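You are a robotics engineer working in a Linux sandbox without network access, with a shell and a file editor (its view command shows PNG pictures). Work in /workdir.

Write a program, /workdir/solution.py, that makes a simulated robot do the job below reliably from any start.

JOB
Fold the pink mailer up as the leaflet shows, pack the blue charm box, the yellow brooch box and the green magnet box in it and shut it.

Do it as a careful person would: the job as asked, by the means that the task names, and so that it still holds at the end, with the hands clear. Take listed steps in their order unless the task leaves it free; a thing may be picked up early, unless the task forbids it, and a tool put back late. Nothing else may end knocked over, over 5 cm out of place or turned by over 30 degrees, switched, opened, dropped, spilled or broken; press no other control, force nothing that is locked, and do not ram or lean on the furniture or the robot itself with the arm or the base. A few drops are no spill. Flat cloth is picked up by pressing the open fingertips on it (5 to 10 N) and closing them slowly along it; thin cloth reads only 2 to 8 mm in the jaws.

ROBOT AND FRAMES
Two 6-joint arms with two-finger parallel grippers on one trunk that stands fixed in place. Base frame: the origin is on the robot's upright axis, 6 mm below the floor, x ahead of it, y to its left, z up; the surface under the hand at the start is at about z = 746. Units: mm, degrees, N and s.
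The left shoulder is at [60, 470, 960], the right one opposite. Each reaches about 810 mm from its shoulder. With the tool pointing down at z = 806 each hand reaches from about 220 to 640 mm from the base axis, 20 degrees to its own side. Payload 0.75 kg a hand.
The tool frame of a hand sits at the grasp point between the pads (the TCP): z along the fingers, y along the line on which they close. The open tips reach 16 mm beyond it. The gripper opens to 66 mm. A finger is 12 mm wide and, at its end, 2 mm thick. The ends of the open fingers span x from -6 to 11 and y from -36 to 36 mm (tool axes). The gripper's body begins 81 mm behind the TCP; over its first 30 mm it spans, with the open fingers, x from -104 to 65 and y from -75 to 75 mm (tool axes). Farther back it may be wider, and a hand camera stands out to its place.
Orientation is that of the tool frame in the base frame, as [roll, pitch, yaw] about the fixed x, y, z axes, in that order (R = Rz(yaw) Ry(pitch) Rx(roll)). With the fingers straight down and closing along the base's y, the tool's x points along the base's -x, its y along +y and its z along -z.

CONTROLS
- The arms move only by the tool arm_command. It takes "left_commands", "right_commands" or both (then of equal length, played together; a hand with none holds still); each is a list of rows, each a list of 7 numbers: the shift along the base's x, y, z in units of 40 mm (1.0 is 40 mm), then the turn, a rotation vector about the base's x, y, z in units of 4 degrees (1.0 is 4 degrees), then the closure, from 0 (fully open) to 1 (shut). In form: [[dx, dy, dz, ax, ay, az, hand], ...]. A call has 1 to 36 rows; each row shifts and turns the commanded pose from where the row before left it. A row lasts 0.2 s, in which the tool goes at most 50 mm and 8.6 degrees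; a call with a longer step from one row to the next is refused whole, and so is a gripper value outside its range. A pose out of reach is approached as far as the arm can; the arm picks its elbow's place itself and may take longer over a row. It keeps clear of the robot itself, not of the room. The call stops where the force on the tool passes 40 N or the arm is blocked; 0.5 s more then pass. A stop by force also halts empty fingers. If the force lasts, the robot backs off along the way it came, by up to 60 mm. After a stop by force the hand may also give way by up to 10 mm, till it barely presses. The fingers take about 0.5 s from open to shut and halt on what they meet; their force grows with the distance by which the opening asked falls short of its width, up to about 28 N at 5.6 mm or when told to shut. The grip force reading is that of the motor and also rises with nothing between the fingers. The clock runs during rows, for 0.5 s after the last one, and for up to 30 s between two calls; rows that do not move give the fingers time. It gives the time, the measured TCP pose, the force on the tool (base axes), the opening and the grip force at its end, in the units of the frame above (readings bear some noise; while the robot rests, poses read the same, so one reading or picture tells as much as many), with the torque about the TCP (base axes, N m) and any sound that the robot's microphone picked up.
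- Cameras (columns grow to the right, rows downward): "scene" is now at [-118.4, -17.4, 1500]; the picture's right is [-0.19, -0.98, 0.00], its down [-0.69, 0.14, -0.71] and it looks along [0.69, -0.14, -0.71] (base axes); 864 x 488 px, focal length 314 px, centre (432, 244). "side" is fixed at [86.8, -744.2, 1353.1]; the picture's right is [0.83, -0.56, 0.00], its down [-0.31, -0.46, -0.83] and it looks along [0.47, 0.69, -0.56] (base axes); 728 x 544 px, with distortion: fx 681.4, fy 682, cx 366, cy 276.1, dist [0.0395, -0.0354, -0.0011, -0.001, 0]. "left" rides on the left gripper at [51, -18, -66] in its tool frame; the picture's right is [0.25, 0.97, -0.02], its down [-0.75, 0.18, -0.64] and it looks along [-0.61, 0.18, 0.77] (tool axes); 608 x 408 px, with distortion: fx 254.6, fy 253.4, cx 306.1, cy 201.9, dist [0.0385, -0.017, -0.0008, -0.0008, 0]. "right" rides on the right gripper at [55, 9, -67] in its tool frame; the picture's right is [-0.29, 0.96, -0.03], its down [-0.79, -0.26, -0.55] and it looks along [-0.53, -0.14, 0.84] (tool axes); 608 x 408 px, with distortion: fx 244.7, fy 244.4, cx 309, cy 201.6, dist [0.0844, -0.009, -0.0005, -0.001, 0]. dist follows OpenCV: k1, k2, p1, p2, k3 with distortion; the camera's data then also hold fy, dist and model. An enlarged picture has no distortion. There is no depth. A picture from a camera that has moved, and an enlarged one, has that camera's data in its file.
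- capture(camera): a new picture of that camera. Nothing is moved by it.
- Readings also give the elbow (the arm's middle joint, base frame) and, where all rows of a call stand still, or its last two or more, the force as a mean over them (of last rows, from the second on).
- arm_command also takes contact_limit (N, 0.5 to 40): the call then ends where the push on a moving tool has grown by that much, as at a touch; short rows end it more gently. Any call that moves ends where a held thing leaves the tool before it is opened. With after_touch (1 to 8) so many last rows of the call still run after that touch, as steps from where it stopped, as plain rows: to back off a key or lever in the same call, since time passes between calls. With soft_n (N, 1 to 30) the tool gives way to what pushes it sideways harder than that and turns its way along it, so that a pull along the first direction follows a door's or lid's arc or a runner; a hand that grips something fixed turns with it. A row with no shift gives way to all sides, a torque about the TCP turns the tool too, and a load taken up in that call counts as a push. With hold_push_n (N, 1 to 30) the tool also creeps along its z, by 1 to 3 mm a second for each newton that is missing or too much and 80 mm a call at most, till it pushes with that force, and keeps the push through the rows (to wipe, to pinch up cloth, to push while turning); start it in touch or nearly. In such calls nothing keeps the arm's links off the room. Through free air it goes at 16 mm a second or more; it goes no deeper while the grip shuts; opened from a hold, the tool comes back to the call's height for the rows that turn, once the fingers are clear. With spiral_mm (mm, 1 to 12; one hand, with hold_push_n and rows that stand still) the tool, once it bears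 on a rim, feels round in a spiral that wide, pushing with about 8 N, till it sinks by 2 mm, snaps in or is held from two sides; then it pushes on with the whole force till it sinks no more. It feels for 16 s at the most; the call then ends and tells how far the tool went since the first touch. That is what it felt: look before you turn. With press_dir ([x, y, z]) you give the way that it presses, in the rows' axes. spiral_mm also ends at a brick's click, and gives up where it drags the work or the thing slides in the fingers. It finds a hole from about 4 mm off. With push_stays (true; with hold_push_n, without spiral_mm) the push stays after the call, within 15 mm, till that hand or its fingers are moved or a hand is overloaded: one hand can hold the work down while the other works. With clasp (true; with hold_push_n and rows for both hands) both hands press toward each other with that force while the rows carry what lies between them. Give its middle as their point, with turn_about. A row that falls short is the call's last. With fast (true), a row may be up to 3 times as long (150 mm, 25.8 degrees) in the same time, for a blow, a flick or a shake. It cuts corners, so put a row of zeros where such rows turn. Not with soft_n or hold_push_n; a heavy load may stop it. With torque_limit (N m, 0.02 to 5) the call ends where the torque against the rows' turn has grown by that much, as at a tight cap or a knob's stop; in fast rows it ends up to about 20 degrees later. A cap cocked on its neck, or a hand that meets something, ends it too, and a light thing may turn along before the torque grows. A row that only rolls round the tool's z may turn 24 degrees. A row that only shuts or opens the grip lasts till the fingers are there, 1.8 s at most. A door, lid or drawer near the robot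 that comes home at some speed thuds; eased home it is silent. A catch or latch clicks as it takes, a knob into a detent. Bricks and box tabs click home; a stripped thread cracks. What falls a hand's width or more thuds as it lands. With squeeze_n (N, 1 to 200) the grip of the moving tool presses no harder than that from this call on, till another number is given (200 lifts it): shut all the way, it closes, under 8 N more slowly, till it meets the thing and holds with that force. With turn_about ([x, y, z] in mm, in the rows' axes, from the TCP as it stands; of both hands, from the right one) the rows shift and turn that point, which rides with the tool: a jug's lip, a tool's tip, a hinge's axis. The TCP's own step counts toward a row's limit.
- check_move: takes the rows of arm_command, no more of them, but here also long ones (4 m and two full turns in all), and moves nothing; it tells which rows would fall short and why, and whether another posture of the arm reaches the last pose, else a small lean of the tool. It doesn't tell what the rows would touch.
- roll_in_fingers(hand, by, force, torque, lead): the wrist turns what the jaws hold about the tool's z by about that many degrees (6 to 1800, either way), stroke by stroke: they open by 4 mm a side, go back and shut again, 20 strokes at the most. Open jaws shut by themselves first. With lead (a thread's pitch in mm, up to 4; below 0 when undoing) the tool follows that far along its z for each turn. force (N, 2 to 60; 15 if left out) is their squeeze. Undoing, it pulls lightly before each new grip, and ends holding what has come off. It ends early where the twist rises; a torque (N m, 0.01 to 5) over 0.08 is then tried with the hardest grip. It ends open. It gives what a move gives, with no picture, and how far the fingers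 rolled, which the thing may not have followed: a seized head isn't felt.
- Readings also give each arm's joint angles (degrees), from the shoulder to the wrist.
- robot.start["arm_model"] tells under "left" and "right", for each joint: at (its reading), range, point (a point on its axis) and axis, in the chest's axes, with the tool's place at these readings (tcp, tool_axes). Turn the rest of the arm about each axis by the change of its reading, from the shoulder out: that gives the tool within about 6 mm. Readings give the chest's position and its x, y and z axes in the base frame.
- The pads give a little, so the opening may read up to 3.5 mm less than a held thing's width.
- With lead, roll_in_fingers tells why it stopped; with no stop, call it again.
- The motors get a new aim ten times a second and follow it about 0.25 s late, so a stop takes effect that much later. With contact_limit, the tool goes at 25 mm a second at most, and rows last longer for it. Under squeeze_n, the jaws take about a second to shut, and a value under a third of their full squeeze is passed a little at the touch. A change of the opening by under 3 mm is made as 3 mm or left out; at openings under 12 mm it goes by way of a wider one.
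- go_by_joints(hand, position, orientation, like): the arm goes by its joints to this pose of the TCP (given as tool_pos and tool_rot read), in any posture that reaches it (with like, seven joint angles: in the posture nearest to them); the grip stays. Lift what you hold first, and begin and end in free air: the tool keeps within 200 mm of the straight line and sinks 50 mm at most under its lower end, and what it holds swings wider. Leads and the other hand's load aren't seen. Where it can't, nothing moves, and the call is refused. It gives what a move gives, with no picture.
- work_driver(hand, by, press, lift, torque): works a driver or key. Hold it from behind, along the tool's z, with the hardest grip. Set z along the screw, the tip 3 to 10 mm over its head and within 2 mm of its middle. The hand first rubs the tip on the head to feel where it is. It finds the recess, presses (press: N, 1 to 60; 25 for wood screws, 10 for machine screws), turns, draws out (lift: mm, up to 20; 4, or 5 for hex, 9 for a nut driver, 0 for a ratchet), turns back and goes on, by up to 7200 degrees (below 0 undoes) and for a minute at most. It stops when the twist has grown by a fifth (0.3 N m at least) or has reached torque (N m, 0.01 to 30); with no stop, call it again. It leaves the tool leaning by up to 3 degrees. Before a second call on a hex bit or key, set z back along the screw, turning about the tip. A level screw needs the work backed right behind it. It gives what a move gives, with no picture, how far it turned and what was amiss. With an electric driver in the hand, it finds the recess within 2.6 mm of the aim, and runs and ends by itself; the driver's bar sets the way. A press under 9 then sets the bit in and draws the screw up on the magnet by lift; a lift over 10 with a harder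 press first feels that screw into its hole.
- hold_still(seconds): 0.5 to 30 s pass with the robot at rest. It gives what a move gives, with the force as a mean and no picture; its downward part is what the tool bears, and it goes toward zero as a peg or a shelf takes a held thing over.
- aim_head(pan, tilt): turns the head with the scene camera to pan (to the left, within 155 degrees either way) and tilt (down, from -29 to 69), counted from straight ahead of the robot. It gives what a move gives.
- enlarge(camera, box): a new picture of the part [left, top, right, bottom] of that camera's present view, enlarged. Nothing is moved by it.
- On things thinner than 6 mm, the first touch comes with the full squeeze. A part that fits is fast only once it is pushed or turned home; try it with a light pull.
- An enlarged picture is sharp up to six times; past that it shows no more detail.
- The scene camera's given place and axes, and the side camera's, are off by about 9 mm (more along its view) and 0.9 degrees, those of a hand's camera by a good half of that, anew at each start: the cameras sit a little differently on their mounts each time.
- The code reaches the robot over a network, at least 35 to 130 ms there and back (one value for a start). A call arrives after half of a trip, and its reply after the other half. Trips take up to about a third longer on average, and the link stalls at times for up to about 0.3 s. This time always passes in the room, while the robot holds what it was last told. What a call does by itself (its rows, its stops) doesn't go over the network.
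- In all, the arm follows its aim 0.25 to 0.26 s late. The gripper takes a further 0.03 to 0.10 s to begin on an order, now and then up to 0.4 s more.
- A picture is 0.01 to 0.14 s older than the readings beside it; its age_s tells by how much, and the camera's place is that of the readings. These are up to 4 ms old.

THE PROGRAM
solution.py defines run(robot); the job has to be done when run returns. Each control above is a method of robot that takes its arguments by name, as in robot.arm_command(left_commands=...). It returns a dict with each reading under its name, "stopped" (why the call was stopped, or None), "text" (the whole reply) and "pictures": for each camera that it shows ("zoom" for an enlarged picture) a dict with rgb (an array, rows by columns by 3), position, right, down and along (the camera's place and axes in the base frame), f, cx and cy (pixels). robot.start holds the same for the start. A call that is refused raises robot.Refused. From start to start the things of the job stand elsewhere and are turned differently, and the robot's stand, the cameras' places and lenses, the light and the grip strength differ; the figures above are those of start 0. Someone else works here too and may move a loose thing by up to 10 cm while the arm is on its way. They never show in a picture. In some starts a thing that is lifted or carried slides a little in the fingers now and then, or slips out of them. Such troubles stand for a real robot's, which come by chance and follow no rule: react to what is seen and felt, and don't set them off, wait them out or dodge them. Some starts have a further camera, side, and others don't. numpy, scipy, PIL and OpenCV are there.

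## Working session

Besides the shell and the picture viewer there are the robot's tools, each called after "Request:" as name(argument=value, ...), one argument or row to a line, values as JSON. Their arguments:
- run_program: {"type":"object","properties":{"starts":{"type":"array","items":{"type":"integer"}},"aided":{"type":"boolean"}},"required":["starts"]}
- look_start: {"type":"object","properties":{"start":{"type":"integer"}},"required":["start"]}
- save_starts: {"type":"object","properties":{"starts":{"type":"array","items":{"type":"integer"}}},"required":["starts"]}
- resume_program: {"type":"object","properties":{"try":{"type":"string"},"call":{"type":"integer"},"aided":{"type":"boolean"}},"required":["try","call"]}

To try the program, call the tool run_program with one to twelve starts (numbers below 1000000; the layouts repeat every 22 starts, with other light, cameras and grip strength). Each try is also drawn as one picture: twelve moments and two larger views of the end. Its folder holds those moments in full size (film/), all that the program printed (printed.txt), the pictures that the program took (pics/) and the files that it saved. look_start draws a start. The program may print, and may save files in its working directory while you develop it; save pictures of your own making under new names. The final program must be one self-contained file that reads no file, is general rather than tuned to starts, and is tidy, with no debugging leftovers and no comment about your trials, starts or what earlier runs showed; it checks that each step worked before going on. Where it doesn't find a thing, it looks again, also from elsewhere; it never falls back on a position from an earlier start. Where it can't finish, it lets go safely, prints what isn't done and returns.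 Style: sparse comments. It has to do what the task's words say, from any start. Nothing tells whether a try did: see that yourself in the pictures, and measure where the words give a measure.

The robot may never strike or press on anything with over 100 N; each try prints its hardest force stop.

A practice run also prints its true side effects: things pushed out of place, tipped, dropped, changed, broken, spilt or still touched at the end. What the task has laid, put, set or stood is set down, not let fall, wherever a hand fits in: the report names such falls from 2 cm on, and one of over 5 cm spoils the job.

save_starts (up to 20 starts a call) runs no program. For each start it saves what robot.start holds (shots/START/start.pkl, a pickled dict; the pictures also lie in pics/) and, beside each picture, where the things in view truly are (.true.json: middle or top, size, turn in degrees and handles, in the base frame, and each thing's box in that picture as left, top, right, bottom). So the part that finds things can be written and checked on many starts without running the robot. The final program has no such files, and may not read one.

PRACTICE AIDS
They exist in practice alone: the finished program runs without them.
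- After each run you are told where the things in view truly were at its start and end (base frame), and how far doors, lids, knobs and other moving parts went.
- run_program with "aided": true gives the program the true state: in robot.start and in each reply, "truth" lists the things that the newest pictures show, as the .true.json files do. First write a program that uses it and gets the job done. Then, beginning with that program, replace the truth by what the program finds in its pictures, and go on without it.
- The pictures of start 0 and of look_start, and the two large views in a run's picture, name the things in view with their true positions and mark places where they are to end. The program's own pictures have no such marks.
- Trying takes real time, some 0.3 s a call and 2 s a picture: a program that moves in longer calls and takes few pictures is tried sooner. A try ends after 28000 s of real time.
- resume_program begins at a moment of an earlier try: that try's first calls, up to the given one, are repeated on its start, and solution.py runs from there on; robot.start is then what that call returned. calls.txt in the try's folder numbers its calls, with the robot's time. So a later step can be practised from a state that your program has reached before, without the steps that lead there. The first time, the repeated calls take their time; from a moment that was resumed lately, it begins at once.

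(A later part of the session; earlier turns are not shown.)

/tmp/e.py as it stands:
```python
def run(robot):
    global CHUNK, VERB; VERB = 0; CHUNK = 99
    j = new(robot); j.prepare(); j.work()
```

```bash
cd /workdir && cat src/f_fold.py
```

```text
# ---------------------------------------------------------------- handling card

def tilt_of(R):
    return np.degrees(np.arccos(np.clip(-R[..., 2, 2], -1, 1)))


def shifted(key, by, **changes):
    return key._replace(p=key.p + by, push=np.zeros(3), **changes)


def backed(key, distance, **changes):
    return shifted(key, -distance * key.R[..., 2], **changes)


def leaning(closing, pointing, leans):
    """Hand orientations that close along one axis, each both ways round, and what their lean costs."""
    R = about(closing, leans) @ np.column_stack([np.cross(closing, pointing), closing, pointing])
    return np.concatenate([R, R @ rz(180)]), np.tile(leans, 2) ** 2 / 300


def between(rows, step=12):
    """Fills in rows of numbers so that none changes by more than a step."""
    rows = np.array(rows, float).reshape(len(rows), -1)
    parts = [np.linspace(a, b, int(np.abs(b - a).max() / step) + 2)[1:] for a, b in zip(rows, rows[1:])]
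    return np.concatenate([rows[:1]] + parts)


def sprung(rest, bent):
    """The angle to which a crease springs back."""
    return 0.6 * bent if bent > rest else min(rest, bent + max(12, 0.4 * (rest - bent)))


def side_panels(s):
    return [f"{SIDES[s]} {part}" for part in ("outer wall", "wall top", "inner wall")]


class Folder(Bench):
    def shapes(self, names, rows):
        return [self.mailer.bent(dict(zip(names, row))) for row in between(rows)]

    def hold(self, s):
        """The left hand pins side s to the table: by its flat strip, else by its wall.

        The fingers lie across that wall until the lid needs the room.
        """
        m, arm = self.mailer, self.left
        if s in self.locked:
            u, height, gap, inward = -22, 66.5, 50, 0.15
            spots, over, tilt, force = ([(91, 0)], 0, 36, 17) if self.items else ([(89, 0)], 18, 62, 20)
        else:
            u, height, gap, inward, over, tilt, force = 0, BOARD, OPEN, 0, 0, 45, 22
            spots = [(v, t) for v in (183, 193, 203, 211) for t in range(-36, 37, 6)]
        R = np.concatenate([fan(rz(t) @ m.place[1] @ X) for _, t in spots])
        v, t = np.repeat(spots, len(R) // len(spots), axis=0).T
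        cost = (v - v[0]) / 4 + np.abs(t) / 10 + 1e3 * (v + 33 * cs(np.abs(t))[1] > 219)
        p = apply(m.place, np.c_[0 * v + u, s * v, 0 * v + height])
        key = Key(p + over * R[..., 2] + (5.2 + over / 4) * np.sign(R[:, 2, :1]) * R[..., 0], R, gap, m,
                  -force * m.place[1] @ (Z + s * inward * Y), cost + np.abs(tilt_of(R) - tilt) * (0.2 + 4 * inward))
        keys = [shifted(key, 45 * Z), shifted(key, 10 * Z), shifted(key, 0 * Z), key]
        ways = list(map((yield from self.choose(arm, keys)), keys))
        self.approach(arm, ways[0])
        arm.move(ways[1:2], 50, True)
        arm.move([ways[2], ways[3]._replace(push=key.push / 2)], 25)
        felt = np.linalg.norm(arm.reply["left_force"])
        arm.move([ways[3]._replace(push=key.push * np.clip(14.5 / felt, 0.5, 1))], 25)
        self.held = s
        log('   hold', felt, np.int_(arm.reply['left_force']), arm.pose[0] - ways[3].p)

    def approach(self, arm, way):
        self.travel(arm, way)

    def rest(self, arm):
        """Takes a hand out of the way and out of the view."""
        p = vec(330, -480 * arm.side, 250)
        if np.linalg.norm(arm.aim[0] - p) > 70:
            roll = np.clip(arm.goal[5], -120, 120) - arm.inverse(p, DOWN)[5]
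            self.travel(arm, Way(p, DOWN @ rz(arm.side * roll)))

    def stand_back(self, above):
        """Turns the right hand's camera on the mailer, from the side or from above."""
        arm, middle = self.right, self.mailer.place[0] + 50 * Z
        sight = unit(vec(0, 0.2, -1) if above else vec(-0.1, 0.66, -0.75))
        pitch = 10 if len(self.locked) == 2 and not above else 24
        R = ry(-bearing(sight[0], -sight[2])) @ rz(90) @ ry(pitch - bearing(sight[1], -sight[2])) @ DOWN
        p = middle - (220 if above else 300) * sight
        if np.linalg.norm(arm.aim[0] - p) > 30 or np.linalg.norm(rotvec(R @ arm.aim[1].T)) > 5 or arm.gap < OPEN:
            self.travel(arm, Way(p, R, OPEN))

    def let_go(self):
        if self.held:
            self.held = None
            self.left.shift(50 * Z)
            self.rest(self.left)

    def blocked(self, shape, shifts=np.zeros((1, 3))):
        """How badly the mailer would run into other things when shifted by each of these."""
        low = shape.cloud()[::5]
        room = self.clutter.room(low[low[:, 2] < 30] + shifts[:, None])
        return 20 * (np.clip(1 - room / 12, 0, None) ** 2).sum(-1)

    def track(self, goal, swing):
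        """The mailer's shapes on its way over the table, round the other things; and how badly it rubs on them."""
        p, Q = self.mailer.place
        detours = np.mgrid[-120:121:10, -160:161:10, 0:1].reshape(3, -1).T
        strides, home = ((detours - detours[:, None]) ** 2).sum(-1) / 200, len(detours) // 2
        count = 3 + int(max(abs(swing) / 9, np.linalg.norm(goal - p) / 25))
        shapes = [self.mailer.moved((p + (goal - p) * t, rz(swing * t) @ Q)) for t in np.linspace(0, 1, count)]
        totals = [1e9 * strides[home]]
        for shape in shapes[1:-1]:
            totals.append((totals[-1] + strides).min(1) + 2 * self.blocked(shape, detours) + strides[home] / 8)
        path, i = shapes[-1:], home
        for shape, total in zip(shapes[-2::-1], totals[::-1]):
            i = (total + strides[i]).argmin()
            path.insert(0, shape.shifted(*detours[i]))
        rubs = [self.blocked(shape)[0] for shape in path]
        return path, max(rubs) - max(rubs[0], rubs[-1])

    def drag(self, goal, swing):
        """Slides the flat blank with both fingertips pressed on one of its small panels."""
        arm, (R, cost) = self.right, leaning(X, -Z, np.arange(-40, 41, 5))
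        spots = [(0, -126, 0), (0, -192, 2), (178, -106, 8), (0, 126, 4), (178, 106, 12)]
        u, v, extra = np.repeat(spots, len(R), axis=0).T
        R, cost = np.tile(R, (len(spots), 1, 1)), np.tile(cost, len(spots)) * 4 + extra
        tips = np.c_[u, v, BOARD + 5.2 * np.abs(R[:, 2, 0])]
        shapes, rub = self.track(goal, swing)
        leads = rz(np.linspace(0, np.clip(swing / 2, -20, 20), len(shapes)))  # the card turns less than the hand
        keys = [Key(apply(m.place, tips), lead @ m.place[1] @ R, OPEN, m, -14 * Z, cost + min(200, 2 * rub))
                for m, lead in zip(shapes, leads)]
        keys = [shifted(keys[0], z * Z) for z in (45, 10, 0)] + keys + [shifted(keys[-1], z * Z) for z in (0, 45)]
        ways = list(map((yield from self.choose(arm, keys)), keys))
        self.approach(arm, ways[0])
        arm.move(ways[1:2], 50, True)
        arm.move([ways[2], ways[2]._replace(push=-7 * Z)], 25)
        higher = np.clip(arm.pose[0] - ways[2].p, -3, 3) * Z
        pulls = 4.5 * unit(np.gradient([way.p for way in ways[3:-2]], axis=0))
        arm.move([Way(way.p + higher, way.R, OPEN, way.push + pull) for way, pull in zip(ways[3:], pulls)], 35)
        log('   drag', np.degrees(arm.pose[1][2, 1]), arm.reply['right_force'], arm.pose[0] - ways[-3].p, apply(invert(self.mailer.place), ways[2].p))
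        self.mailer = keys[-1].mailer
        arm.move([Way(*arm.pose), Way(arm.pose[0] + 45 * Z, arm.pose[1])], 50, True)

    def slide(self, goal, swing):
        """Takes the mailer by its front wall and slides it over the table."""
        R, cost = leaning(X, -Z, np.arange(-45, 46, 5))
        spots = np.repeat([(-56.5, v, 44) for v in (-45, 45)], len(R), axis=0)
        shapes, rub = self.track(goal, swing)
        R, cost = np.r_[R, R], np.r_[cost, cost] + min(200, 2 * rub)
        keys = [Key(apply(m.place, spots), m.place[1] @ R, BOARD, m, cost=cost) for m in shapes]
        yield from self.stroke([backed(keys[0], d, gap=34) for d in (60, 40, 0)], keys, keys[-1:], 0.5, True)

    def shoves(self, place):
        """The ways to bring the mailer to that place."""
        swing = rotvec(place[1] @ self.mailer.place[1].T)[2]
        shove = self.slide if self.mailer["front wall"] > 75 else self.drag
        return [shove(place[0], angle) for angle in (swing, swing - 360 * np.sign(swing)) if abs(angle) < 240]

    def prise(self, name, edge, angle, force=13, spans=(OPEN,), skew=0):
        """Pinches the flat card between an edge and a fingertip pressed on it, and rocks a panel up by that edge.

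        A first, narrower pinch only feels for the edge, so that the second one can reach well over a slit.
        A skewed finger cannot sink into that slit.
        """
        m, arm, panel = self.mailer, self.right, PANELS[name]
        out, axis = (m.place[1] @ rz(skew) @ v for v in (panel.out, panel.axis))
        R, cost = leaning(out, -Z, np.arange(-30, 31, 3))
        edge = m.at(name, *edge, 0) * [1, 1, 0]
        cost = 20 * cost + 3 * max(0, 12 - self.clutter.room(edge + 12 * out)) ** 2  # the finger needs bare table

        def key(finger, x, z, tilt, down=0, gap=OPEN):
            T = about(axis, tilt)
            p = edge + out * x + z * Z - finger * T @ out * (gap + 1) / 2
            return Key(p, T @ R, gap, m.bent({name: max(tilt, m[name])}), -down * Z, cost)

        def tip(finger):
            p, Q = arm.pose
            p = p + finger * Q[:, 1] * np.sign(Q[:, 1] @ out) * (arm.width + 1) / 2 - edge
            return p @ out, p[2]

        def go(speed, *keys, free=False):
            arm.move(map(pick, keys), speed, free)
            if VERB > 2 and speed < 5: log('     ', vec(*tip(1)), vec(*tip(-1)), arm.width, arm.reply['right_finger_force'], arm.reply['right_force'], 'wall', self.robot.T.get(name, {}).get('now'))

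        pick = yield from self.choose(arm, [key(1, 4, 45, -7), key(1, 4, 0, -7), backed(key(-1, -63, 5, angle), 25)]
                                      + [key(-1, -63, 3, tilt, force) for tilt in np.linspace(angle, 0, 4)])
        self.approach(arm, pick(key(1, 4, 45, -7, 0, spans[0])))
        beside, slack, table = 3.5, 12, None
        for span in spans:
            go(40, key(1, beside, 20, -7, 0, span), free=True)
            for beside in beside + vec(0, 1.5, 4, 7):
                go(25, key(1, beside, 13, -7, 0, span), key(1, beside, 9, -7, 0, span), free=True)
                if table is None:
                    go(20, key(1, beside, 3, -7, 0, span), key(1, beside, 3, -7, 8, span))
                    table = tip(1)[1]
                else:
                    go(20, key(1, beside, table + 1, -7, 0, span))
                go(20, key(1, beside, table, -7, 8, span))
                landed, table = tip(1)
                go(20, key(1, beside, table, -3, 8, span), key(-1, beside - span - 1, table + BOARD, 2, 11, span))
                x, card = tip(-1)
                if card > table + 1.3:
                    break
                table = None
            else:
                raise Trouble(f"the edge of the {name} cannot be felt")
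            level = np.degrees((table + 0.9 - card) / span)
            for _ in range(4):
                go(20, *(key(-1, x, card, level, (12 if span < OPEN else force) - less, span) for less in (5, 0)))
                if abs(low := table + 0.8 - tip(1)[1]) < 0.5:
                    break
                level += np.degrees(low / span)
            arm.squeeze = 10
            arm.grip(span - slack)
            log('      gripped', table, landed, vec(*tip(1)), x, vec(*tip(-1)), arm.reply['right_finger_force'], arm.reply['right_force'])
            if span < OPEN:
                beside, slack = beside + tip(1)[0] + 1.5 - landed, 10
                arm.squeeze = 1  # opening the jaws under this push would jolt the arm
                arm.shift(12 * Z)
                arm.squeeze = 200
        push = -force * (Z + out / 3)
        for tilt in np.linspace(1, angle, 8):
            go(5, key(-1, x, card, level + tilt, 0, arm.width)._replace(gap=OPEN - (10 if tilt < 20 else 13.5), push=push))
            push *= min(1, 33 / np.linalg.norm(arm.reply["right_force"]))
            arm.squeeze = 19
        log('      rocked', arm.width, arm.reply['right_finger_force'], np.int_(arm.reply['right_force']), self.robot.T.get(name, {}).get('now'))
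        arm.squeeze = 200
        loose = key(-1, x, card, level + angle)
        go(40, loose, backed(loose, 25))

    def stroke(self, coming, there, back, dwell, grip=False, slow=0):
        """Comes up to the card, leads it there (the last keys slowly), lets the crease set and leads it back."""
        arm = self.right
        leaving = [backed(back[-1], distance, gap=26 if grip else back[-1].gap) for distance in (0, 45)]
        pick = yield from self.choose(arm, coming + there + back + leaving)
        self.approach(arm, pick(coming[0]))
        arm.move([pick(coming[1])], 50, True)
        arm.move(map(pick, coming[2:]), 35)
        if grip:
            arm.grip(0)
        self.peek("met")
        arm.move(map(pick, there[:len(there) - slow]), 60)
        if slow:
            arm.move(map(pick, there[-slow:]), 2.5)
        self.robot.hold_still(seconds=dwell)
        self.peek("set")
        arm.move(map(pick, back), 60)
        self.mailer = back[-1].mailer
        arm.move(map(pick, leaving), 60)

    def bend(self, name, spot, pointing, leans, names, there, back, dwell=8, scoop=0, push=None, lift=0):
        """Takes a panel by its faces and leads it there and back.

        A low one is first scooped up to an angle. With lift, the closing fingers draw the lid that much upright.
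        """
        m, panel = self.mailer, PANELS[name]
        R, cost = leaning(Z, pointing, leans)
        edge = m.at(name, *vec(*spot, 0) + (panel.length - (vec(*spot, 0) - panel.origin) @ panel.out) * panel.out)
        low = scoop and m[name] < scoop and edge[2] < 90
        gap = 40 if low else 34 + 1.2 * lift

        def key(shape):
            shape = shape.bent({"lid": shape["lid"] + lift})
            return Key(shape.at(name, *spot, 0), shape.frame(name)[1] @ R, BOARD, shape, cost=cost)

        keys = list(map(key, self.shapes(names, [[scoop if low and n == name else m[n] for n in names]] + there)))
        first = keys[0]
        coming = [backed(first, distance, gap=gap) for distance in (60, 40, 0)]
        if low:
            out, under = m.place[1] @ panel.out, min(edge[2], 20)
            raised = shifted(first, first.mailer.normal(name) * (gap - BOARD) / 2, gap=gap)
            outside = edge + 9 * out + (5 - under + 5.2 * np.abs(first.R[:, 2, :1])) * Z
            beside = shifted(raised, outside - first.p, mailer=m)
            coming = [shifted(beside, 35 * Z), shifted(beside, 10 * Z), beside,
                      shifted(beside, -(9 + under) * out), raised, first]
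        if push:
            keys = [k._replace(push=-np.interp(k.mailer[names[0]], *push) * Z) for k in keys]
        back = list(map(key, self.shapes(names, there[-1:] + back)))
        yield from self.stroke(coming, keys, back, dwell, True, 2 * bool(push))

    def raise_front_wall(self, v):
        return self.bend("front wall", (-101, v), X, np.arange(-40, 41, 5), ["front wall"], [[128]], [[80]], 3, 70)

    def press_front_wall(self, v, most):
        """Folds the raised wall so far over that it springs back to upright."""
        name = "front wall"
        R = self.mailer.place[1] @ np.concatenate([
            about(X, lean) @ ry(-tilt) @ rz(np.arange(0, 360, 30)) @ DOWN
            for lean in range(-30, 31, 15) for tilt in range(10, 61, 10)])

        def key(shape, clear=0):
            n = shape.normal(name)
            p = shape.at(name, -109, v, -BOARD / 2 - clear) - (np.abs(n @ R) @ vec(5.2, 2, 0))[:, None] * n
            return Key(p, R, 0, shape, -np.interp(shape[name], [125, 150], [0, 9]) * Z)

        yield from self.stroke([key(self.mailer, clear) for clear in (30, 12, 0)],
                               list(map(key, self.shapes([name], [self.mailer[name], most - 9, most]))),
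                               [key(shape, 4) for shape in self.shapes([name], [most - 6, 86])], 7, slow=2)

    def fold_back_wall(self, most):
        """Leads the back wall by the lid, which is bent back out of the way by it."""
        names = ["back wall", "lid", "right lid wing"]
        rows = [(10, 14, 45), (45, 16, 45), (80, 12, 10), (102, 6, 0), (112, -20, 0), (140, -70, 0), (most, 68 - most, 0)]
        return self.bend(names[2], (182, -106), Y, np.arange(-40, 41, 5), names,
                         [row for row in rows if row[0] > self.mailer[names[0]]], [(125, -70, -5), (96, -50, -8)],
                         7, 45, ([85, 102, 150], [2, 8, 10]))

    def fold_ear(self, s, end, most):
        names = [f"{ENDS[end]} wall", f"{SIDES[s]} {ENDS[end]} ear"]
        ear = self.mailer[names[1]]
        return self.bend(names[1], (98 * end, 124 * s), -end * X, s * end * np.arange(-30, 86, 5), names,
                         [(90, min(most, ear + 20)), (90, most)], [(92, sprung(ear, most))], 8 if most > 90 else 3)

    def raise_side(self, s):
        names = side_panels(s)
        return self.bend(names[2], (0, 198 * s), -s * Y, np.arange(-40, 41, 5), names,
                         [(max(20, self.mailer[names[0]]), 8, 42), (84, 9, 36)], [(50, 2, 22)], 4, 50)

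    def roll_side(self, s):
        """One finger tips the inner wall over the ears; both then pinch it and draw its tabs down into the slots."""
        m, arm = self.mailer, self.right
        names, out, home = side_panels(s), s * m.place[1] @ Y, self.clicks + 2
        R, cost = leaning(out, -Z, np.arange(-30, 31, 5))

        def key(outer, top, inner, along, tilt, slack):
            shape, T = m.bent(dict(zip(names, (outer, top, inner)))), about(np.cross(Z, out), tilt)
            tip, inward = shape.at(names[2], 0, s * (163.2 + along), -BOARD / 2), shape.normal(names[0])
            wall = shape.at(names[0], 0, s * 120, -1.7)
            gap = min(OPEN, (wall - tip) @ inward / (T @ out @ inward) + slack)
            return Key(tip + T @ out * gap / 2, T @ R, gap, shape, cost=3 * cost)

        outer, top, inner = (m[name] for name in names)
        if fresh := top + inner < 70:
            rows = [(outer, top, inner, 26, 55, 50), (90, 4, 24, 22, 45, 56), (90, 30, 30, 24, 28, 45),
                    (90, 60, 36, 32, 10, 26)]
        else:  # a roll that has sprung open is first cradled upright
            rows = [(outer, 60, 40, 42, 105 - outer, 8), (90, 60, 40, 42, 15, 0)]
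        rows += [(90, 95, 45, 47, -6, 0), (90, 85, 75, 43, -6, 0), (90, 70, 110, 42, -3, 0)]
        keys = [key(*row) for row in between(rows, 10)]
        keys = [shifted(keys[0], d * out) if fresh else backed(keys[0], d) for d in (40, 18)] + keys
        leaving = [backed(keys[-1], d, gap=56) for d in (0, 50)]
        pick = yield from self.choose(arm, keys + leaving)
        self.travel(arm, pick(keys[0]))
        arm.move([pick(keys[1])], 50, True)
        arm.move(map(pick, keys[2:3] + keys[3:-8]), 40)
        arm.move(map(pick, keys[3:][-8:]), 20)
        arm.grip(0)
        self.peek("pinched")
        pinch = keys[-1]._replace(gap=0)
        if arm.width > 13:  # the tabs have caught on the floor
            arm.move([pick(key(90, 70, 110, 42, 8, 0)._replace(p=pinch.p, gap=0)), pick(pinch)])
        for arm.squeeze, down, push in ((6, 2, 6), (9, 5, 13), (12, 8, 20), (17, 8, 26)):
            if self.clicks < home:
                arm.move([pick(pinch._replace(p=pinch.p - down * Z, push=-push * Z))], 10)
                self.peek("pushed")
        if self.clicks >= home:
            self.locked.add(s)
        arm.squeeze, self.mailer = 200, pinch.mailer
        arm.move([Way(*arm.pose, 56), pick(leaving[-1])], 60)

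    def fold_wing(self, s, most, lift):
        """Towards the end of this stroke the hand presses the flap back."""
        names, flap = [f"{SIDES[s]} lid wing", "tuck flap"], self.mailer["tuck flap"]
        rows = [(angle, flap if angle < 125 else -55) for angle in (min(most, 124), min(most, 126), most)]
        return self.bend(names[0], (192, 120 * s), -X, s * np.arange(15, 61, 5), names,
                         rows, rows[1::-1] + [(sprung(self.mailer[names[0]], most), flap)], lift=lift)

    def fold_flap(self, s, most):
        return self.bend("tuck flap", (268, 30 * s), -X, s * np.arange(0, 61, 5), ["tuck flap"], [[most]], [[most * 0.6]])

    def shut(self):
        """One finger pushes the lid over while the other steers its flap behind the front wall."""
        m, arm = self.mailer, self.right
        ahead = -m.place[1] @ X
        R, cost = leaning(ahead, -Z, np.arange(-40, 41, 5))

        def key(lid, flap, tilt, gap):
            shape, T = m.bent({"lid": lid, "tuck flap": flap}), about(np.cross(ahead, Z), tilt)
            tip = shape.at("lid", np.interp(lid, [-35, 0, 25], [218, 205, 180]), 0, -BOARD / 2)
            return Key(tip + T @ ahead * (gap + 2) / 2, T @ R, gap, shape, cost=cost)

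        flap, lid = m["tuck flap"], np.clip(m["lid"], 30, 56)
        tipping, tucking = ([key(*row) for row in between(rows)] for rows in (
            [(m["lid"], flap, 40, 0), (lid, flap, 102 - lid, 0), (lid, flap, 102 - lid, OPEN),
             (lid, flap, 66 - lid, OPEN), (lid, 118, 46 - lid, 46)],
            [(lid + 3, 124, 43 - lid, 41), (60, 124, -14, 41), (72, 118, -12, 43), (74, 110, -6, 52), (77, 100, 16, 54), (90, 90, 8, 52)]))
        keys = [shifted(tipping[0], -d * m.normal("lid") + d * Z / 2) for d in (30, 14)] + tipping + tucking
        away = shifted(keys[-1], 60 * Z)
        pick = yield from self.choose(arm, keys + [away])
        self.travel(arm, pick(keys[0]))
        arm.move([pick(keys[1])], 50, True)
        arm.move(map(pick, tipping), 40)
        arm.move(map(pick, tucking), 40)
        arm.move([pick(keys[-1]._replace(push=-9 * Z))])
        self.robot.hold_still(seconds=10)
        self.mailer = away.mailer
        arm.move([pick(away)], 40)
```

```bash
cd /workdir && cat src/h_job.py src/c_box.py; cat exp/e.py exp/e1.py
```

```text
# ---------------------------------------------------------------- the job

# Where the arms reach the mailer best in each stage, and which side of it the left hand holds.
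Stage = namedtuple("Stage", "name x y heading side")
FRONT = Stage("front wall", 410, -240, -8, 1)
BACK = Stage("back wall", 390, -235, -12, 1)
FLANKS = {-1: Stage("right side", 410, -240, -5, 1), 1: Stage("left side", 405, -160, 192, -1)}
LID = Stage("lid's flaps", 400, -155, 192, -1)
PACKING = Stage("packing", 400, -155, 192, None)
ARRANGING = Stage("arranging", 400, -155, 192, -1)
SHUTTING = Stage("shutting", 400, -155, 192, -1)
Step = namedtuple("Step", "stage name actions result")


def widened(points, margin):
    return (points[:, None] + margin * np.array([X, -X, Y, -Y])).reshape(-1, 3)


class Job(Packer):
    def __init__(self, robot):
        super().__init__(robot)
        self.head = Head(robot)
        self.tries, self.setbacks = Counter(), Counter()
        self.stage = self.before = self.tint = self.last = None
        self.result, self.packed = {}, False

    def prepare(self):
        """Finds the flat blank, and uses it to calibrate the head and both arms."""
        for y in (-150, -300, 0):
            try:
                for arm in (self.left, self.right):
                    arm.park()
                self.find_mailer(vec(400, y, 0))
                self.calibrate(self.right)
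                self.settle(FRONT)
                return self.calibrate(self.left)
            except Trouble as trouble:
                self.recover(trouble)
        raise Trouble("could not get ready to fold")

    def find_mailer(self, point):
        self.head.face(point)
        self.mailer = self.before = Mailer(self.head.find_blank())
        pink = pinkness(self.head.wide.rgb)
        card = np.median(sample(pink, self.head.wide.project(self.mailer.cloud())[None]))
        self.tint = (max(0, np.median(pink[robot_mask(self.head.wide.rgb, 3, 3) == 0])), card)
        for y in (-420, 130):
            self.scan(y)

    def calibrate(self, arm):
        blank = self.mailer
        calibrate_arm(arm, blank.place, survey(arm, blank.place))
        if arm is self.left:
            arm.park()
        self.observe()
        if np.abs(self.mailer.corners() - blank.corners()).max() > 10:
            raise Moved("the mailer has moved")

    def observe(self):
        """Looks at the mailer with the head and the right hand, and updates its place and shape."""
        packing = self.stage in (PACKING, ARRANGING) or bool(self.items) and not self.packed
        self.stand_back(packing)
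        fixed = {}
        for s in self.locked:
            fixed |= dict(zip(side_panels(s), (90, 80, 100)))
            fixed |= {name: 90 for end in ENDS.values() for name in (f"{end} wall", f"{SIDES[s]} {end} ear")}
        before, result = self.before.moved(self.mailer.place).bent(fixed), self.result
        balls = self.arms_in_view()
        for margin in (35, 150):
            points = widened(np.r_[before.corners(), before.bent(result).corners()], margin)
            sights = [Sight(view, self.tint, balls) for view in (self.head.zoom(points), hand_zoom(self.right, points))]
            self.debug = (sights, before, result, fixed, balls)
            shape = fit_shape(sights, before, result, fixed)
            if sights[0].agreement(shape) > 0.7 and sights[0].view.inside(sights[0].view.project(shape.corners())).mean() > 0.9:
                self.mailer, self.before, self.result = shape, shape, {}
                self.locked |= {s for s in SIDES if self.stays_rolled(s)}
                if packing:
                    self.find_boxes()
                return
        raise Trouble("the mailer cannot be made out")

    def stays_rolled(self, s):
        """Whether a side that was rolled in before stands shut, even though its tabs were not heard."""
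        outer, top, inner = side_panels(s)
        m = self.mailer
        return self.tries[f"roll the {inner} in"] and m[outer] > 85 and m[top] + m[inner] > 165

    def scan(self, y):
        """An enlarged view of the table round this y, which also renews the clutter map there."""
        view = self.head.zoom([(x, y + side, 0) for x in (200, 680) for side in (-270, 270)])
        self.clutter.look(view, self.mailer)
        return view

    def box_views(self):
        yield hand_zoom(self.right, apply(self.mailer.place, [(u, v, 20) for u in (-70, 70) for v in (-110, 110)]))
        yield self.scan(130)
        yield hand_view(self.right)
        for y in (-300, -100, 100, 300):
            yield self.head.zoom([(x, y + side, 0) for x in (200, 580) for side in (-150, 150)])
        self.let_go()
        for y in (280, 110):  # the robot's deck hides a strip of the table from the head
            self.travel(self.left, Way(vec(270, y, 230), rz(-90) @ DOWN, OPEN))
            yield hand_view(self.left)

    def find_boxes(self):
        if not self.held:
            self.rest(self.left)
        self.items = {}
        for view in self.box_views():
            self.items |= {name: item for name, hue in HUES.items() if name not in self.items and (item := find_box(view, hue))}
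            if len(self.items) == len(HUES):
                log('   boxes', *[np.int_(np.r_[apply(invert(self.mailer.place), i.place[0])[:2], wrap(rotvec(i.place[1])[2] - self.mailer.heading, 180), i.size[1]]) for _, i in sorted(self.items.items())])
                return
        raise Trouble(f"the {' and the '.join(set(HUES) - set(self.items))} cannot be found")

    def arms_in_view(self):
        return [ball for arm in (self.left, self.right) for ball in zip(*arm_balls(arm, arm.joints, arm.width)[:2])]

    def approach(self, arm, way):
        """Travels up to the mailer and checks that it is still there."""
        self.travel(arm, way)
        if not self.held:
            sight = Sight(self.head.zoom(widened(self.mailer.corners(), 70)), self.tint, self.arms_in_view())
            moved = sight.locate(self.mailer)
            if sight.agreement(moved) > sight.agreement(self.mailer) + 0.15:
                self.mailer = moved
                raise Moved("the mailer has moved")

    def folding_steps(self):
        """What is still to be folded, in order."""
        m = self.mailer

        def flat(name, *edge):
            return m.at(name, *edge, 0)[2] < 9

        def more(name, first):
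            return first + 4 * min(2, self.tries[name])

        def off(name, panel, low, high):
            slack = 4 * (self.tries[name] > 0 and name != self.last)
            return not low - slack <= m[panel] <= high + slack

        spots = (-30, 30, 60)
        flanks_begun = any(m[f"right {end} ear"] > 30 for end in ENDS.values())
        if flat("front wall", -119.5, 0):
            name = "prise the front wall"
            force = max(14, 18 - 2 * self.setbacks[name])
            yield Step(FRONT, name, [self.prise("front wall", (-117.5, 101 * s), 40, force, (48, OPEN), 8 * s) for s in (-1, 1)], {"front wall": 16})
        if m["front wall"] < 55:
            yield Step(FRONT, "raise the front wall", map(self.raise_front_wall, spots), {"front wall": 70})
        if off(name := "crease the front wall", "front wall", 85, 180) and not flanks_begun:
            yield Step(FRONT, name, [self.press_front_wall(v, more(name, 149)) for v in spots], {"front wall": 91, "left front ear": -22, "right front ear": -22})
        if flat("right lid wing", 182, -136.2):
            yield Step(BACK, "prise the lid", [self.prise("right lid wing", (182, -136.2), 36)], {"right lid wing": 15})
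        if off(name := "fold the back wall", "back wall", 85, 180) and not flanks_begun:
            yield Step(BACK, name, [self.fold_back_wall(min(164, more(name, 161)))], {"back wall": 91, "lid": -42, "right lid wing": 5, "left back ear": -28, "right back ear": -28})
        for s, stage in FLANKS.items():
            outer, top, inner = names = side_panels(s)
            if s in self.locked:
                continue
            if m[outer] < 33 and flat(inner, 0, 224.3 * s):
                yield Step(stage, f"prise the {inner}", [self.prise(inner, (0, 224.3 * s), 40)], {inner: 16})
            for end in ENDS:
                ear = f"{SIDES[s]} {ENDS[end]} ear"
                if off(name := f"fold the {ear}", ear, 84, 97) and m[top] + m[inner] < 70:
                    angles = [77] if m[ear] > 90 else [a for a in (more(name, 152), 80, 60, 40) if a > m[ear] + 40]
                    yield Step(stage, name, [self.fold_ear(s, end, angle) for angle in angles], {ear: 90})
            if m[outer] < 33:
                yield Step(stage, f"raise the {outer}", [self.raise_side(s)], dict(zip(names, (47, 0, 22))))
            yield Step(stage, f"roll the {inner} in", [self.roll_side(s)], dict(zip(names, (90, 80, 100))))
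        for s, side in SIDES.items():
            wing = f"{side} lid wing"
            if off(name := f"fold the {wing}", wing, 82, 97):
                most = 79 if m[wing] > 90 else more(name, 152)
                yield Step(LID, name, [self.fold_wing(s, most, lift) for lift in (0, 8)], {wing: 90, "tuck flap": -12})
        if m["tuck flap"] < 45:
            yield Step(LID, "fold the tuck flap", [self.fold_flap(s, a) for a in (120, 105) for s in SIDES], {"tuck flap": 70})

    def packing_steps(self):
        """The outer two boxes go in first, far enough apart for the fingers that bring the third."""
        if self.packed:
            return
        if len(self.items) < len(HUES):
            yield Step(PACKING, "look for the boxes", [], {})
        local = {name: apply(invert(self.mailer.place), item.corners()) for name, item in self.items.items()}
        inside = sorted((n for n in local if (np.abs(local[n].mean(0)[:2]) < (50, 85)).all()), key=lambda n: local[n][:, 1].mean())
        width = np.median([item.size[1] for item in self.items.values()])
        pitch = width + (7 if len(inside) < 3 else 1)
        sides = [[], [np.sign(local[n][:, 1].mean()) for n in inside], [-1, 1], [-1, 0, 1]][len(inside)]
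        for name, s in zip(inside, sides):
            u, v, _ = local[name].T
            astray = (s * v).min() < width / 2 + 2.5 if len(inside) < 3 else np.abs(v).max() > 79 or u.min() < -46
            if astray and self.tries[step := f"set the {name} right, with {len(inside)} packed"] < 2:
                yield Step(ARRANGING, step, [self.nudge(self.right, name, self.slot(s * pitch))], {})
        s = 1 if not inside else -sum(sides)
        goal, shove = self.slot(28 * s), s * (pitch - 28)
        waiting = sorted(set(local) - set(inside), key=lambda n: np.linalg.norm(self.items[n].place[0] - self.right.shoulder))
        for name in waiting:
            if next(self.carry(self.right, name, goal, shove)).cost < (TOO_DEAR if self.tries[f"hand the {name} over"] else 130):
                yield Step(PACKING, f"pack the {name}", [self.carry(self.right, name, goal, shove)], {})
        for name in sorted(waiting, key=lambda n: deck_room(self.right, self.items[n].place[0]) < 64):
            p, Q = self.items[name].place
            room, step = deck_room(self.right, p), f"draw the {name} away from the robot"
            if room < 64 and self.tries[step] + self.setbacks[step] < 2:
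                yield Step(PACKING, step, [self.nudge(arm, name, (p + (80 - room) * X, Q)) for arm in (self.right, self.left)], {})
            relays = (self.relay(name, spot, goal, shove) for spot in self.free_spots(name))
            yield Step(PACKING, f"hand the {name} over", relays, {})
        self.packed = True

    def next_step(self):
        for steps in (self.folding_steps(), self.packing_steps())[bool(self.items):]:
            for step in steps:
                return step
        if self.mailer["lid"] < 87:
            return Step(SHUTTING, "shut the lid", [self.shut()], {"lid": 91, "tuck flap": 88})

    def price_at(self, place, stage, limit=TOO_DEAR):
        """The price of the most cramped of a stage's remaining steps, were the mailer at that place."""
        twin, worst, priced = copy(self), 0, set()
        twin.left, twin.mailer = copy(self.left), self.mailer.moved(place)
        twin.spare = 2 if place is self.mailer.place else 4
        if stage.side and (self.held != stage.side or place is not self.mailer.place):
            worst, twin.left.goal, twin.left.gap = next(twin.hold(stage.side))
        while worst < limit and (step := twin.next_step()) and step.stage is stage and step.name not in priced:
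            priced.add(step.name)
            worst = max(worst, self.cheapest(step.actions)[1].cost)
            twin.mailer = twin.mailer.bent(step.result)
        return worst

    def trip_price(self, place):
        twin = copy(self)
        twin.left = copy(self.left)
        twin.left.goal = self.left.inverse(vec(330, 480, 250), DOWN)
        return self.cheapest(twin.shoves(place))[1].cost

    def best_place(self, stage):
        """A free place on the table where the arms have room for a stage."""
        best = (self.price_at(self.mailer.place, stage) - 30, self.mailer.place)
        home, shifts = vec(stage.x, stage.y, 0), np.mgrid[-100:61:10, -150:121:15, 0:1].reshape(3, -1).T
        options, costs = [], []
        for swing in range(-36, 37, 6) if best[0] > AMPLE else ():
            options.extend(shifts + swing * Z)
            costs.extend(self.blocked(self.mailer.moved((home, rz(stage.heading + swing))), shifts))
        if options:
            scaled = np.array(options) / [30, 60, 12]
            ranks = costs + 6 * (scaled ** 2).sum(1)
            for _ in range(20):
                i = ranks.argmin()
                place = (home + options[i] * [1, 1, 0], rz(stage.heading + options[i][2]))
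                limit = min(TOO_DEAR, best[0] - costs[i])
                if (price := self.price_at(place, stage, limit)) < limit and (trip := self.trip_price(place)) < TOO_DEAR:
                    best = min(best, (costs[i] + price + max(0, trip - 30), place), key=lambda entry: entry[0])
                if best[0] < AMPLE:
                    break
                ranks += 30 * np.exp(-((scaled - scaled[i]) ** 2).sum(1))
        log('  place', stage.name, best[0], best[1][0], bearing(*best[1][1][1::-1, 0]))
        return best[1]

    def settle(self, stage):
        """Brings the mailer to a good place for a stage."""
        if self.held and self.held != stage.side:
            self.let_go()
            self.observe()
        for _ in range(4 * (stage is not PACKING)):
            p, Q = self.best_place(stage)
            if np.linalg.norm(p - self.mailer.place[0]) < 6 and abs(rotvec(Q @ self.mailer.place[1].T)[2]) < 3:
                break
            if self.held:
                self.let_go()
                self.observe()
            self.do(*self.shoves((p, Q)))
            self.observe()
        self.stage = stage

    def recover(self, trouble):
        """Puts back a box that is still in a hand, and takes both hands off the work."""
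        print(f"Setback: {trouble}")
        log('TROUBLE', trouble)
        self.stage = None
        for arm in (self.right, self.left)[:1 if self.held else 2]:
            with suppress(Trouble):
                if (way := arm.loaded) and arm.width > way.gap + 8:
                    self.travel(arm, way._replace(p=way.p + 40 * Z))
                    arm.move([way], 30)
            arm.squeeze, arm.loaded = 200, None
            with suppress(Trouble):
                if arm.aim[0][2] < 220:
                    arm.grip(min(OPEN, arm.width + 14))
                    arm.shift(-40 * arm.aim[1][:, 2])
        with suppress(Trouble):
            self.let_go()

    def advance(self, step):
        """Does the next thing that a step needs: placing the mailer, holding it, or the step itself."""
        if self.stage is not step.stage:
            self.settle(step.stage)
        elif self.held != step.stage.side:
            self.do(self.hold(step.stage.side))
            self.observe()
        elif self.held and self.robot.hold_still(seconds=0.5)["left_force"][2] < 9:
            raise Moved("the left hand has lost its hold")
        else:
            self.result = step.result
            if step.actions:
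                self.do(*step.actions)
            self.observe()
            self.tries[step.name] += 1
            self.last = step.name

    def regain(self, trouble):
        for _ in range(3):
            self.recover(trouble)
            try:
                return self.observe()
            except Trouble as again:
                trouble = again
        raise trouble

    def work(self):
        while step := self.next_step():
            if self.tries[step.name] > 5 or self.setbacks[step.name] > 5:
                raise Trouble(f"could not {step.name}")
            log('>', step.name)
            try:
                self.advance(step)
            except Trouble as trouble:
                self.setbacks[step.name] += 1
                self.regain(trouble)

    def withdraw(self):
        if self.mailer:
            self.let_go()
            for arm in (self.right, self.left):
                self.rest(arm)


def run(robot):
    job = Job(robot)
    try:
        job.prepare()
        job.work()
        print("The mailer is folded, packed and shut.")
    except (Trouble, robot.Refused) as trouble:
        job.recover(trouble)
        undone = ["folded", "packed", "shut"][bool(job.items) + job.packed:]
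        print(f"Not done: {trouble}. The mailer is not {' or '.join(undone)}.")
    with suppress(Trouble):
        job.withdraw()
# ---------------------------------------------------------------- the mailer

SIDES = {1: "left", -1: "right"}
ENDS = {1: "back", -1: "front"}


class Panel:
    """One panel of the blank. Its crease runs through origin, across the direction out."""

    def __init__(self, parent, origin, out, outline):
        self.parent, self.origin, self.out = parent, vec(*origin, 0), out
        self.axis = np.cross(out, Z)
        hull = cv2.convexHull(np.float32(outline))[:, 0].astype(float)
        self.outline = np.c_[hull, np.zeros(len(hull))]
        self.length = ((self.outline - self.origin) @ out).max()
        grid = np.mgrid[tuple(slice(a + 2, b, 5) for a, b in zip(hull.min(0), hull.max(0)))].reshape(2, -1).T
        inner = [(u, v, 0) for u, v in grid if cv2.pointPolygonTest(np.float32(hull), (u, v), False) > 0]
        rim = [np.linspace(a, b, int(np.linalg.norm(b - a) / 4) + 2)
               for a, b in zip(self.outline, np.roll(self.outline, 1, axis=0))]
        self.cloud = np.concatenate([inner] + rim)


def make_panels():
    """The flat blank: x runs from the middle of its bottom towards the lid, y to the left."""
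    def across(*half):
        return [(u, s * v) for u, v in half for s in SIDES]

    panels = {"bottom": Panel(None, (0, 0), X, across((-56.5, 93.3), (56.5, 93.3))),
              "front wall": Panel("bottom", (-56.5, 0), -X, across((-56.5, 90.5), (-119.5, 90.5))),
              "back wall": Panel("bottom", (56.5, 0), X, across((56.5, 90.5), (119.5, 90.5))),
              "lid": Panel("back wall", (119.5, 0), X, across((119.5, 83), (229.3, 83))),
              "tuck flap": Panel("lid", (229.3, 0), X, across((229.3, 77.5), (269, 77.5), (281, 72.5), (286, 60)))}
    ear = [(60, 89.8), (117.4, 89.8), (115.5, 118), (101.6, 142.6), (64, 142.6)]
    wing = [(123.5, 82), (128, 101.8), (140.6, 116.4), (155.2, 127.8), (168.8, 136.2), (203.8, 136.2), (222.6, 82)]
    for s, side in SIDES.items():
        for name, parent, outline in (
                ("front ear", "front wall", [(-u, v) for u, v in ear]),
                ("back ear", "back wall", ear),
                ("outer wall", "bottom", [(-58, 93.3), (58, 93.3), (58, 156.3), (-58, 156.3)]),
                ("wall top", side + " outer wall", [(-58, 156.3), (58, 156.3), (54, 163.2), (-54, 163.2)]),
                ("inner wall", side + " wall top", [(-53.9, 163.2), (53.9, 163.2), (50.9, 224.3), (-50.9, 224.3)]),
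                ("lid wing", "lid", wing)):
            panels[f"{side} {name}"] = Panel(parent, (0, s * outline[0][1]), s * Y, [(u, s * v) for u, v in outline])
    return panels


PANELS = make_panels()


class Mailer:
    """The mailer's place on the table and the angles of its creases."""

    def __init__(self, place, angles=None):
        self.place = place
        self.angles = {name: 0.0 for name in list(PANELS)[1:]} | (angles or {})
        self.frames = {"bottom": compose(place, (Z * BOARD / 2, np.eye(3)))}

    def __getitem__(self, name):
        return self.angles[name]

    def bent(self, angles):
        return Mailer(self.place, self.angles | angles)

    def moved(self, place):
        return Mailer(place, self.angles)

    def shifted(self, x, y, swing):
        return self.moved((self.place[0] + (x, y, 0), rz(self.heading + swing)))

    def frame(self, name):
        """Takes points of a panel from the flat blank to the world."""
        if name not in self.frames:
            panel = PANELS[name]
            R = about(panel.axis, self[name])
            self.frames[name] = compose(self.frame(panel.parent), (panel.origin - R @ panel.origin, R))
        return self.frames[name]

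    def at(self, name, *point):
        return apply(self.frame(name), point)

    def normal(self, name):
        """The way that a panel's inner face looks."""
        return self.frame(name)[1][:, 2]

    def cloud(self, names=PANELS):
        return np.concatenate([apply(self.frame(name), PANELS[name].cloud) for name in names])

    def corners(self):
        return np.concatenate([apply(self.frame(name), panel.outline) for name, panel in PANELS.items()])

    @property
    def heading(self):
        return bearing(self.place[1][1, 0], self.place[1][0, 0])


_real = run
def run(robot):
    global Job, CHUNK, VERB; VERB = 0; CHUNK = 99
    Job = Aided; Aided.side = None
    _real(Rec(robot))
def watch(j, names):
    old = Arm.note; R = j.robot
    def note(arm, reply):
        old(arm, reply)
        if arm is j.right and 'arm_model' not in reply:
            p, Q = arm.pose; t = apply(invert(j.mailer.place), [p + s * Q[:, 1] * (arm.width + 1) / 2 for s in (1, -1)]); t = t[np.argsort(np.abs(t[:, 1]))]
            log(R.n, t[:, 1:].ravel(), arm.width, np.int_(reply['right_force']), [round(R.T.get(n, {}).get('now', 0)) for n in names], R.T['pink mailer']['centre'], R.T['pink mailer']['tilt'])
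    Arm.note = note
def run(robot):
    global CHUNK, VERB, PEEK; VERB = 1; CHUNK = 99
    j = begin(robot, '090_start70/c279'); R = j.robot
    def abort(gap): raise Trouble('x')
    j.right.grip = abort; s = j.next_step(); j.result = s.result
    try: j.do(*s.actions)
    except Trouble: del j.right.grip
    j.right.grip(30); R.hold_still(seconds=8); j.right.grip(56); j.right.shift(50 * Z); j.observe()
    watch(j, side_panels(-1) + ['front wall', 'back wall', 'right front ear', 'right back ear'])
    j.do(*j.next_step().actions)
```

```bash
cd /workdir && tail -32 runs/097_start80/log.txt | cut -c1-260; for s in 73 74 76 82 90; do tail -4 runs/097_start$s/log.txt | cut -c1-240; done
```

```text
   boxes [ 3 47  0 41] [ -80 -216  -23   40] [-113 -116  -48   41]
  c531 1432s/2330 (436,-210) y-150 lid=-49 tuck=60 Lw=90 Rw=89
> pack the yellow brooch box
   seen [-1.   0.4  0. ] [64.2 41.6 17.3] [63.3 41.  17. ]
   felt 1.9
   width 39.8 41.02 [-0.7 -2.3 -3.3]
   boxes [ 3 47  0 41] [ -81 -216  -23   40] [  6 -48   5  41]
  c552 1479s/2385 (436,-210) y-150 lid=-49 tuck=60 Lw=90 Rw=89
> pack the green magnet box
   seen [-0.6  0.   0. ] [63.9 41.4 17.2] [62.7 40.7 16.9]
   felt 2.13
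   width 39.8 40.66 [-2.  -2.5 -5. ]
   boxes [ 3 50  0 41] [ 1  0  0 41] [  5 -51   5  41]
  c572 1522s/2432 (436,-210) y-150 lid=-49 tuck=60 Lw=90 Rw=89
> shut the lid
  place shutting 3.07 [ 436.1 -210.4    0. ] -150.0
> shut the lid
   hold 15.57 [-2  6 22] [-1.5  2.4 -2.4]
  c580 1541s/2455 (436,-209) y-150 lid=-49 tuck=59 Lw=91 Rw=87 ag 0.87 0.78
> shut the lid
  c592 1591s/2557 (438,-209) y-149 lid=53 tuck=45 Lw=103 Rw=87
> shut the lid
  c604 1637s/2648 (435,-212) y-151 lid=53 tuck=47 Lw=104 Rw=87
> shut the lid
  c616 1683s/2734 (429,-217) y-154 lid=53 tuck=47 Lw=105 Rw=87
> shut the lid
  c628 1728s/2817 (426,-220) y-157 lid=53 tuck=47 Lw=105 Rw=87
> shut the lid
  c640 1773s/2906 (421,-223) y-160 lid=53 tuck=47 Lw=105 Rw=87
> shut the lid
  c652 1819s/2990 (413,-230) y-162 lid=53 tuck=46 Lw=105 Rw=87
TROUBLE could not shut the lid
   hold 15.83 [-1  1 23] [-1.8  1.6 -2.4]
  c561 1374s/2130 (403,-149) y-165 lid=-48 tuck=70 Lw=90 Rw=87
> shut the lid
  c573 1420s/2229 (404,-150) y-165 lid=91 tuck=61 Lw=90 Rw=87
  place shutting 26.58 [ 400. -200.    0.] 180.0
> shut the lid
   plan r 44@-151 60@-158 73@-160 48@-153:27 25@-128 21@-77:198[27/37 mount(423,-154,259)] 23@-61 21@-112
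  c562 1454s/2350 (398,-200) y179 lid=91 tuck=75 Lw=89 Rw=88
  c569 1437s/2354 (398,-200) y180 lid=-50 tuck=61 Lw=88 Rw=88
> shut the lid
   plan r 44@-151 60@-157 73@-159 48@-153 25@-127 21@-77:192[27/37 mount(423,-155,259)] 23@-60 21@-111
  c581 1484s/2447 (399,-201) y180 lid=91 tuck=78 Lw=88 Rw=88
   hold 15.06 [-5  4 22] [-1.3  2.4 -3.6]
  c533 1385s/2222 (395,-160) y-134 lid=-49 tuck=60 Lw=87 Rw=91
> shut the lid
  c545 1433s/2326 (395,-161) y-134 lid=92 tuck=88 Lw=87 Rw=91
   hold 16.45 [ 4 -8 24] [-2.8  0.1 -1.7]
  c608 1556s/2483 (429,-141) y-150 lid=-50 tuck=61 Lw=90 Rw=88
> shut the lid
  c620 1606s/2585 (428,-141) y-151 lid=90 tuck=50 Lw=90 Rw=88
```

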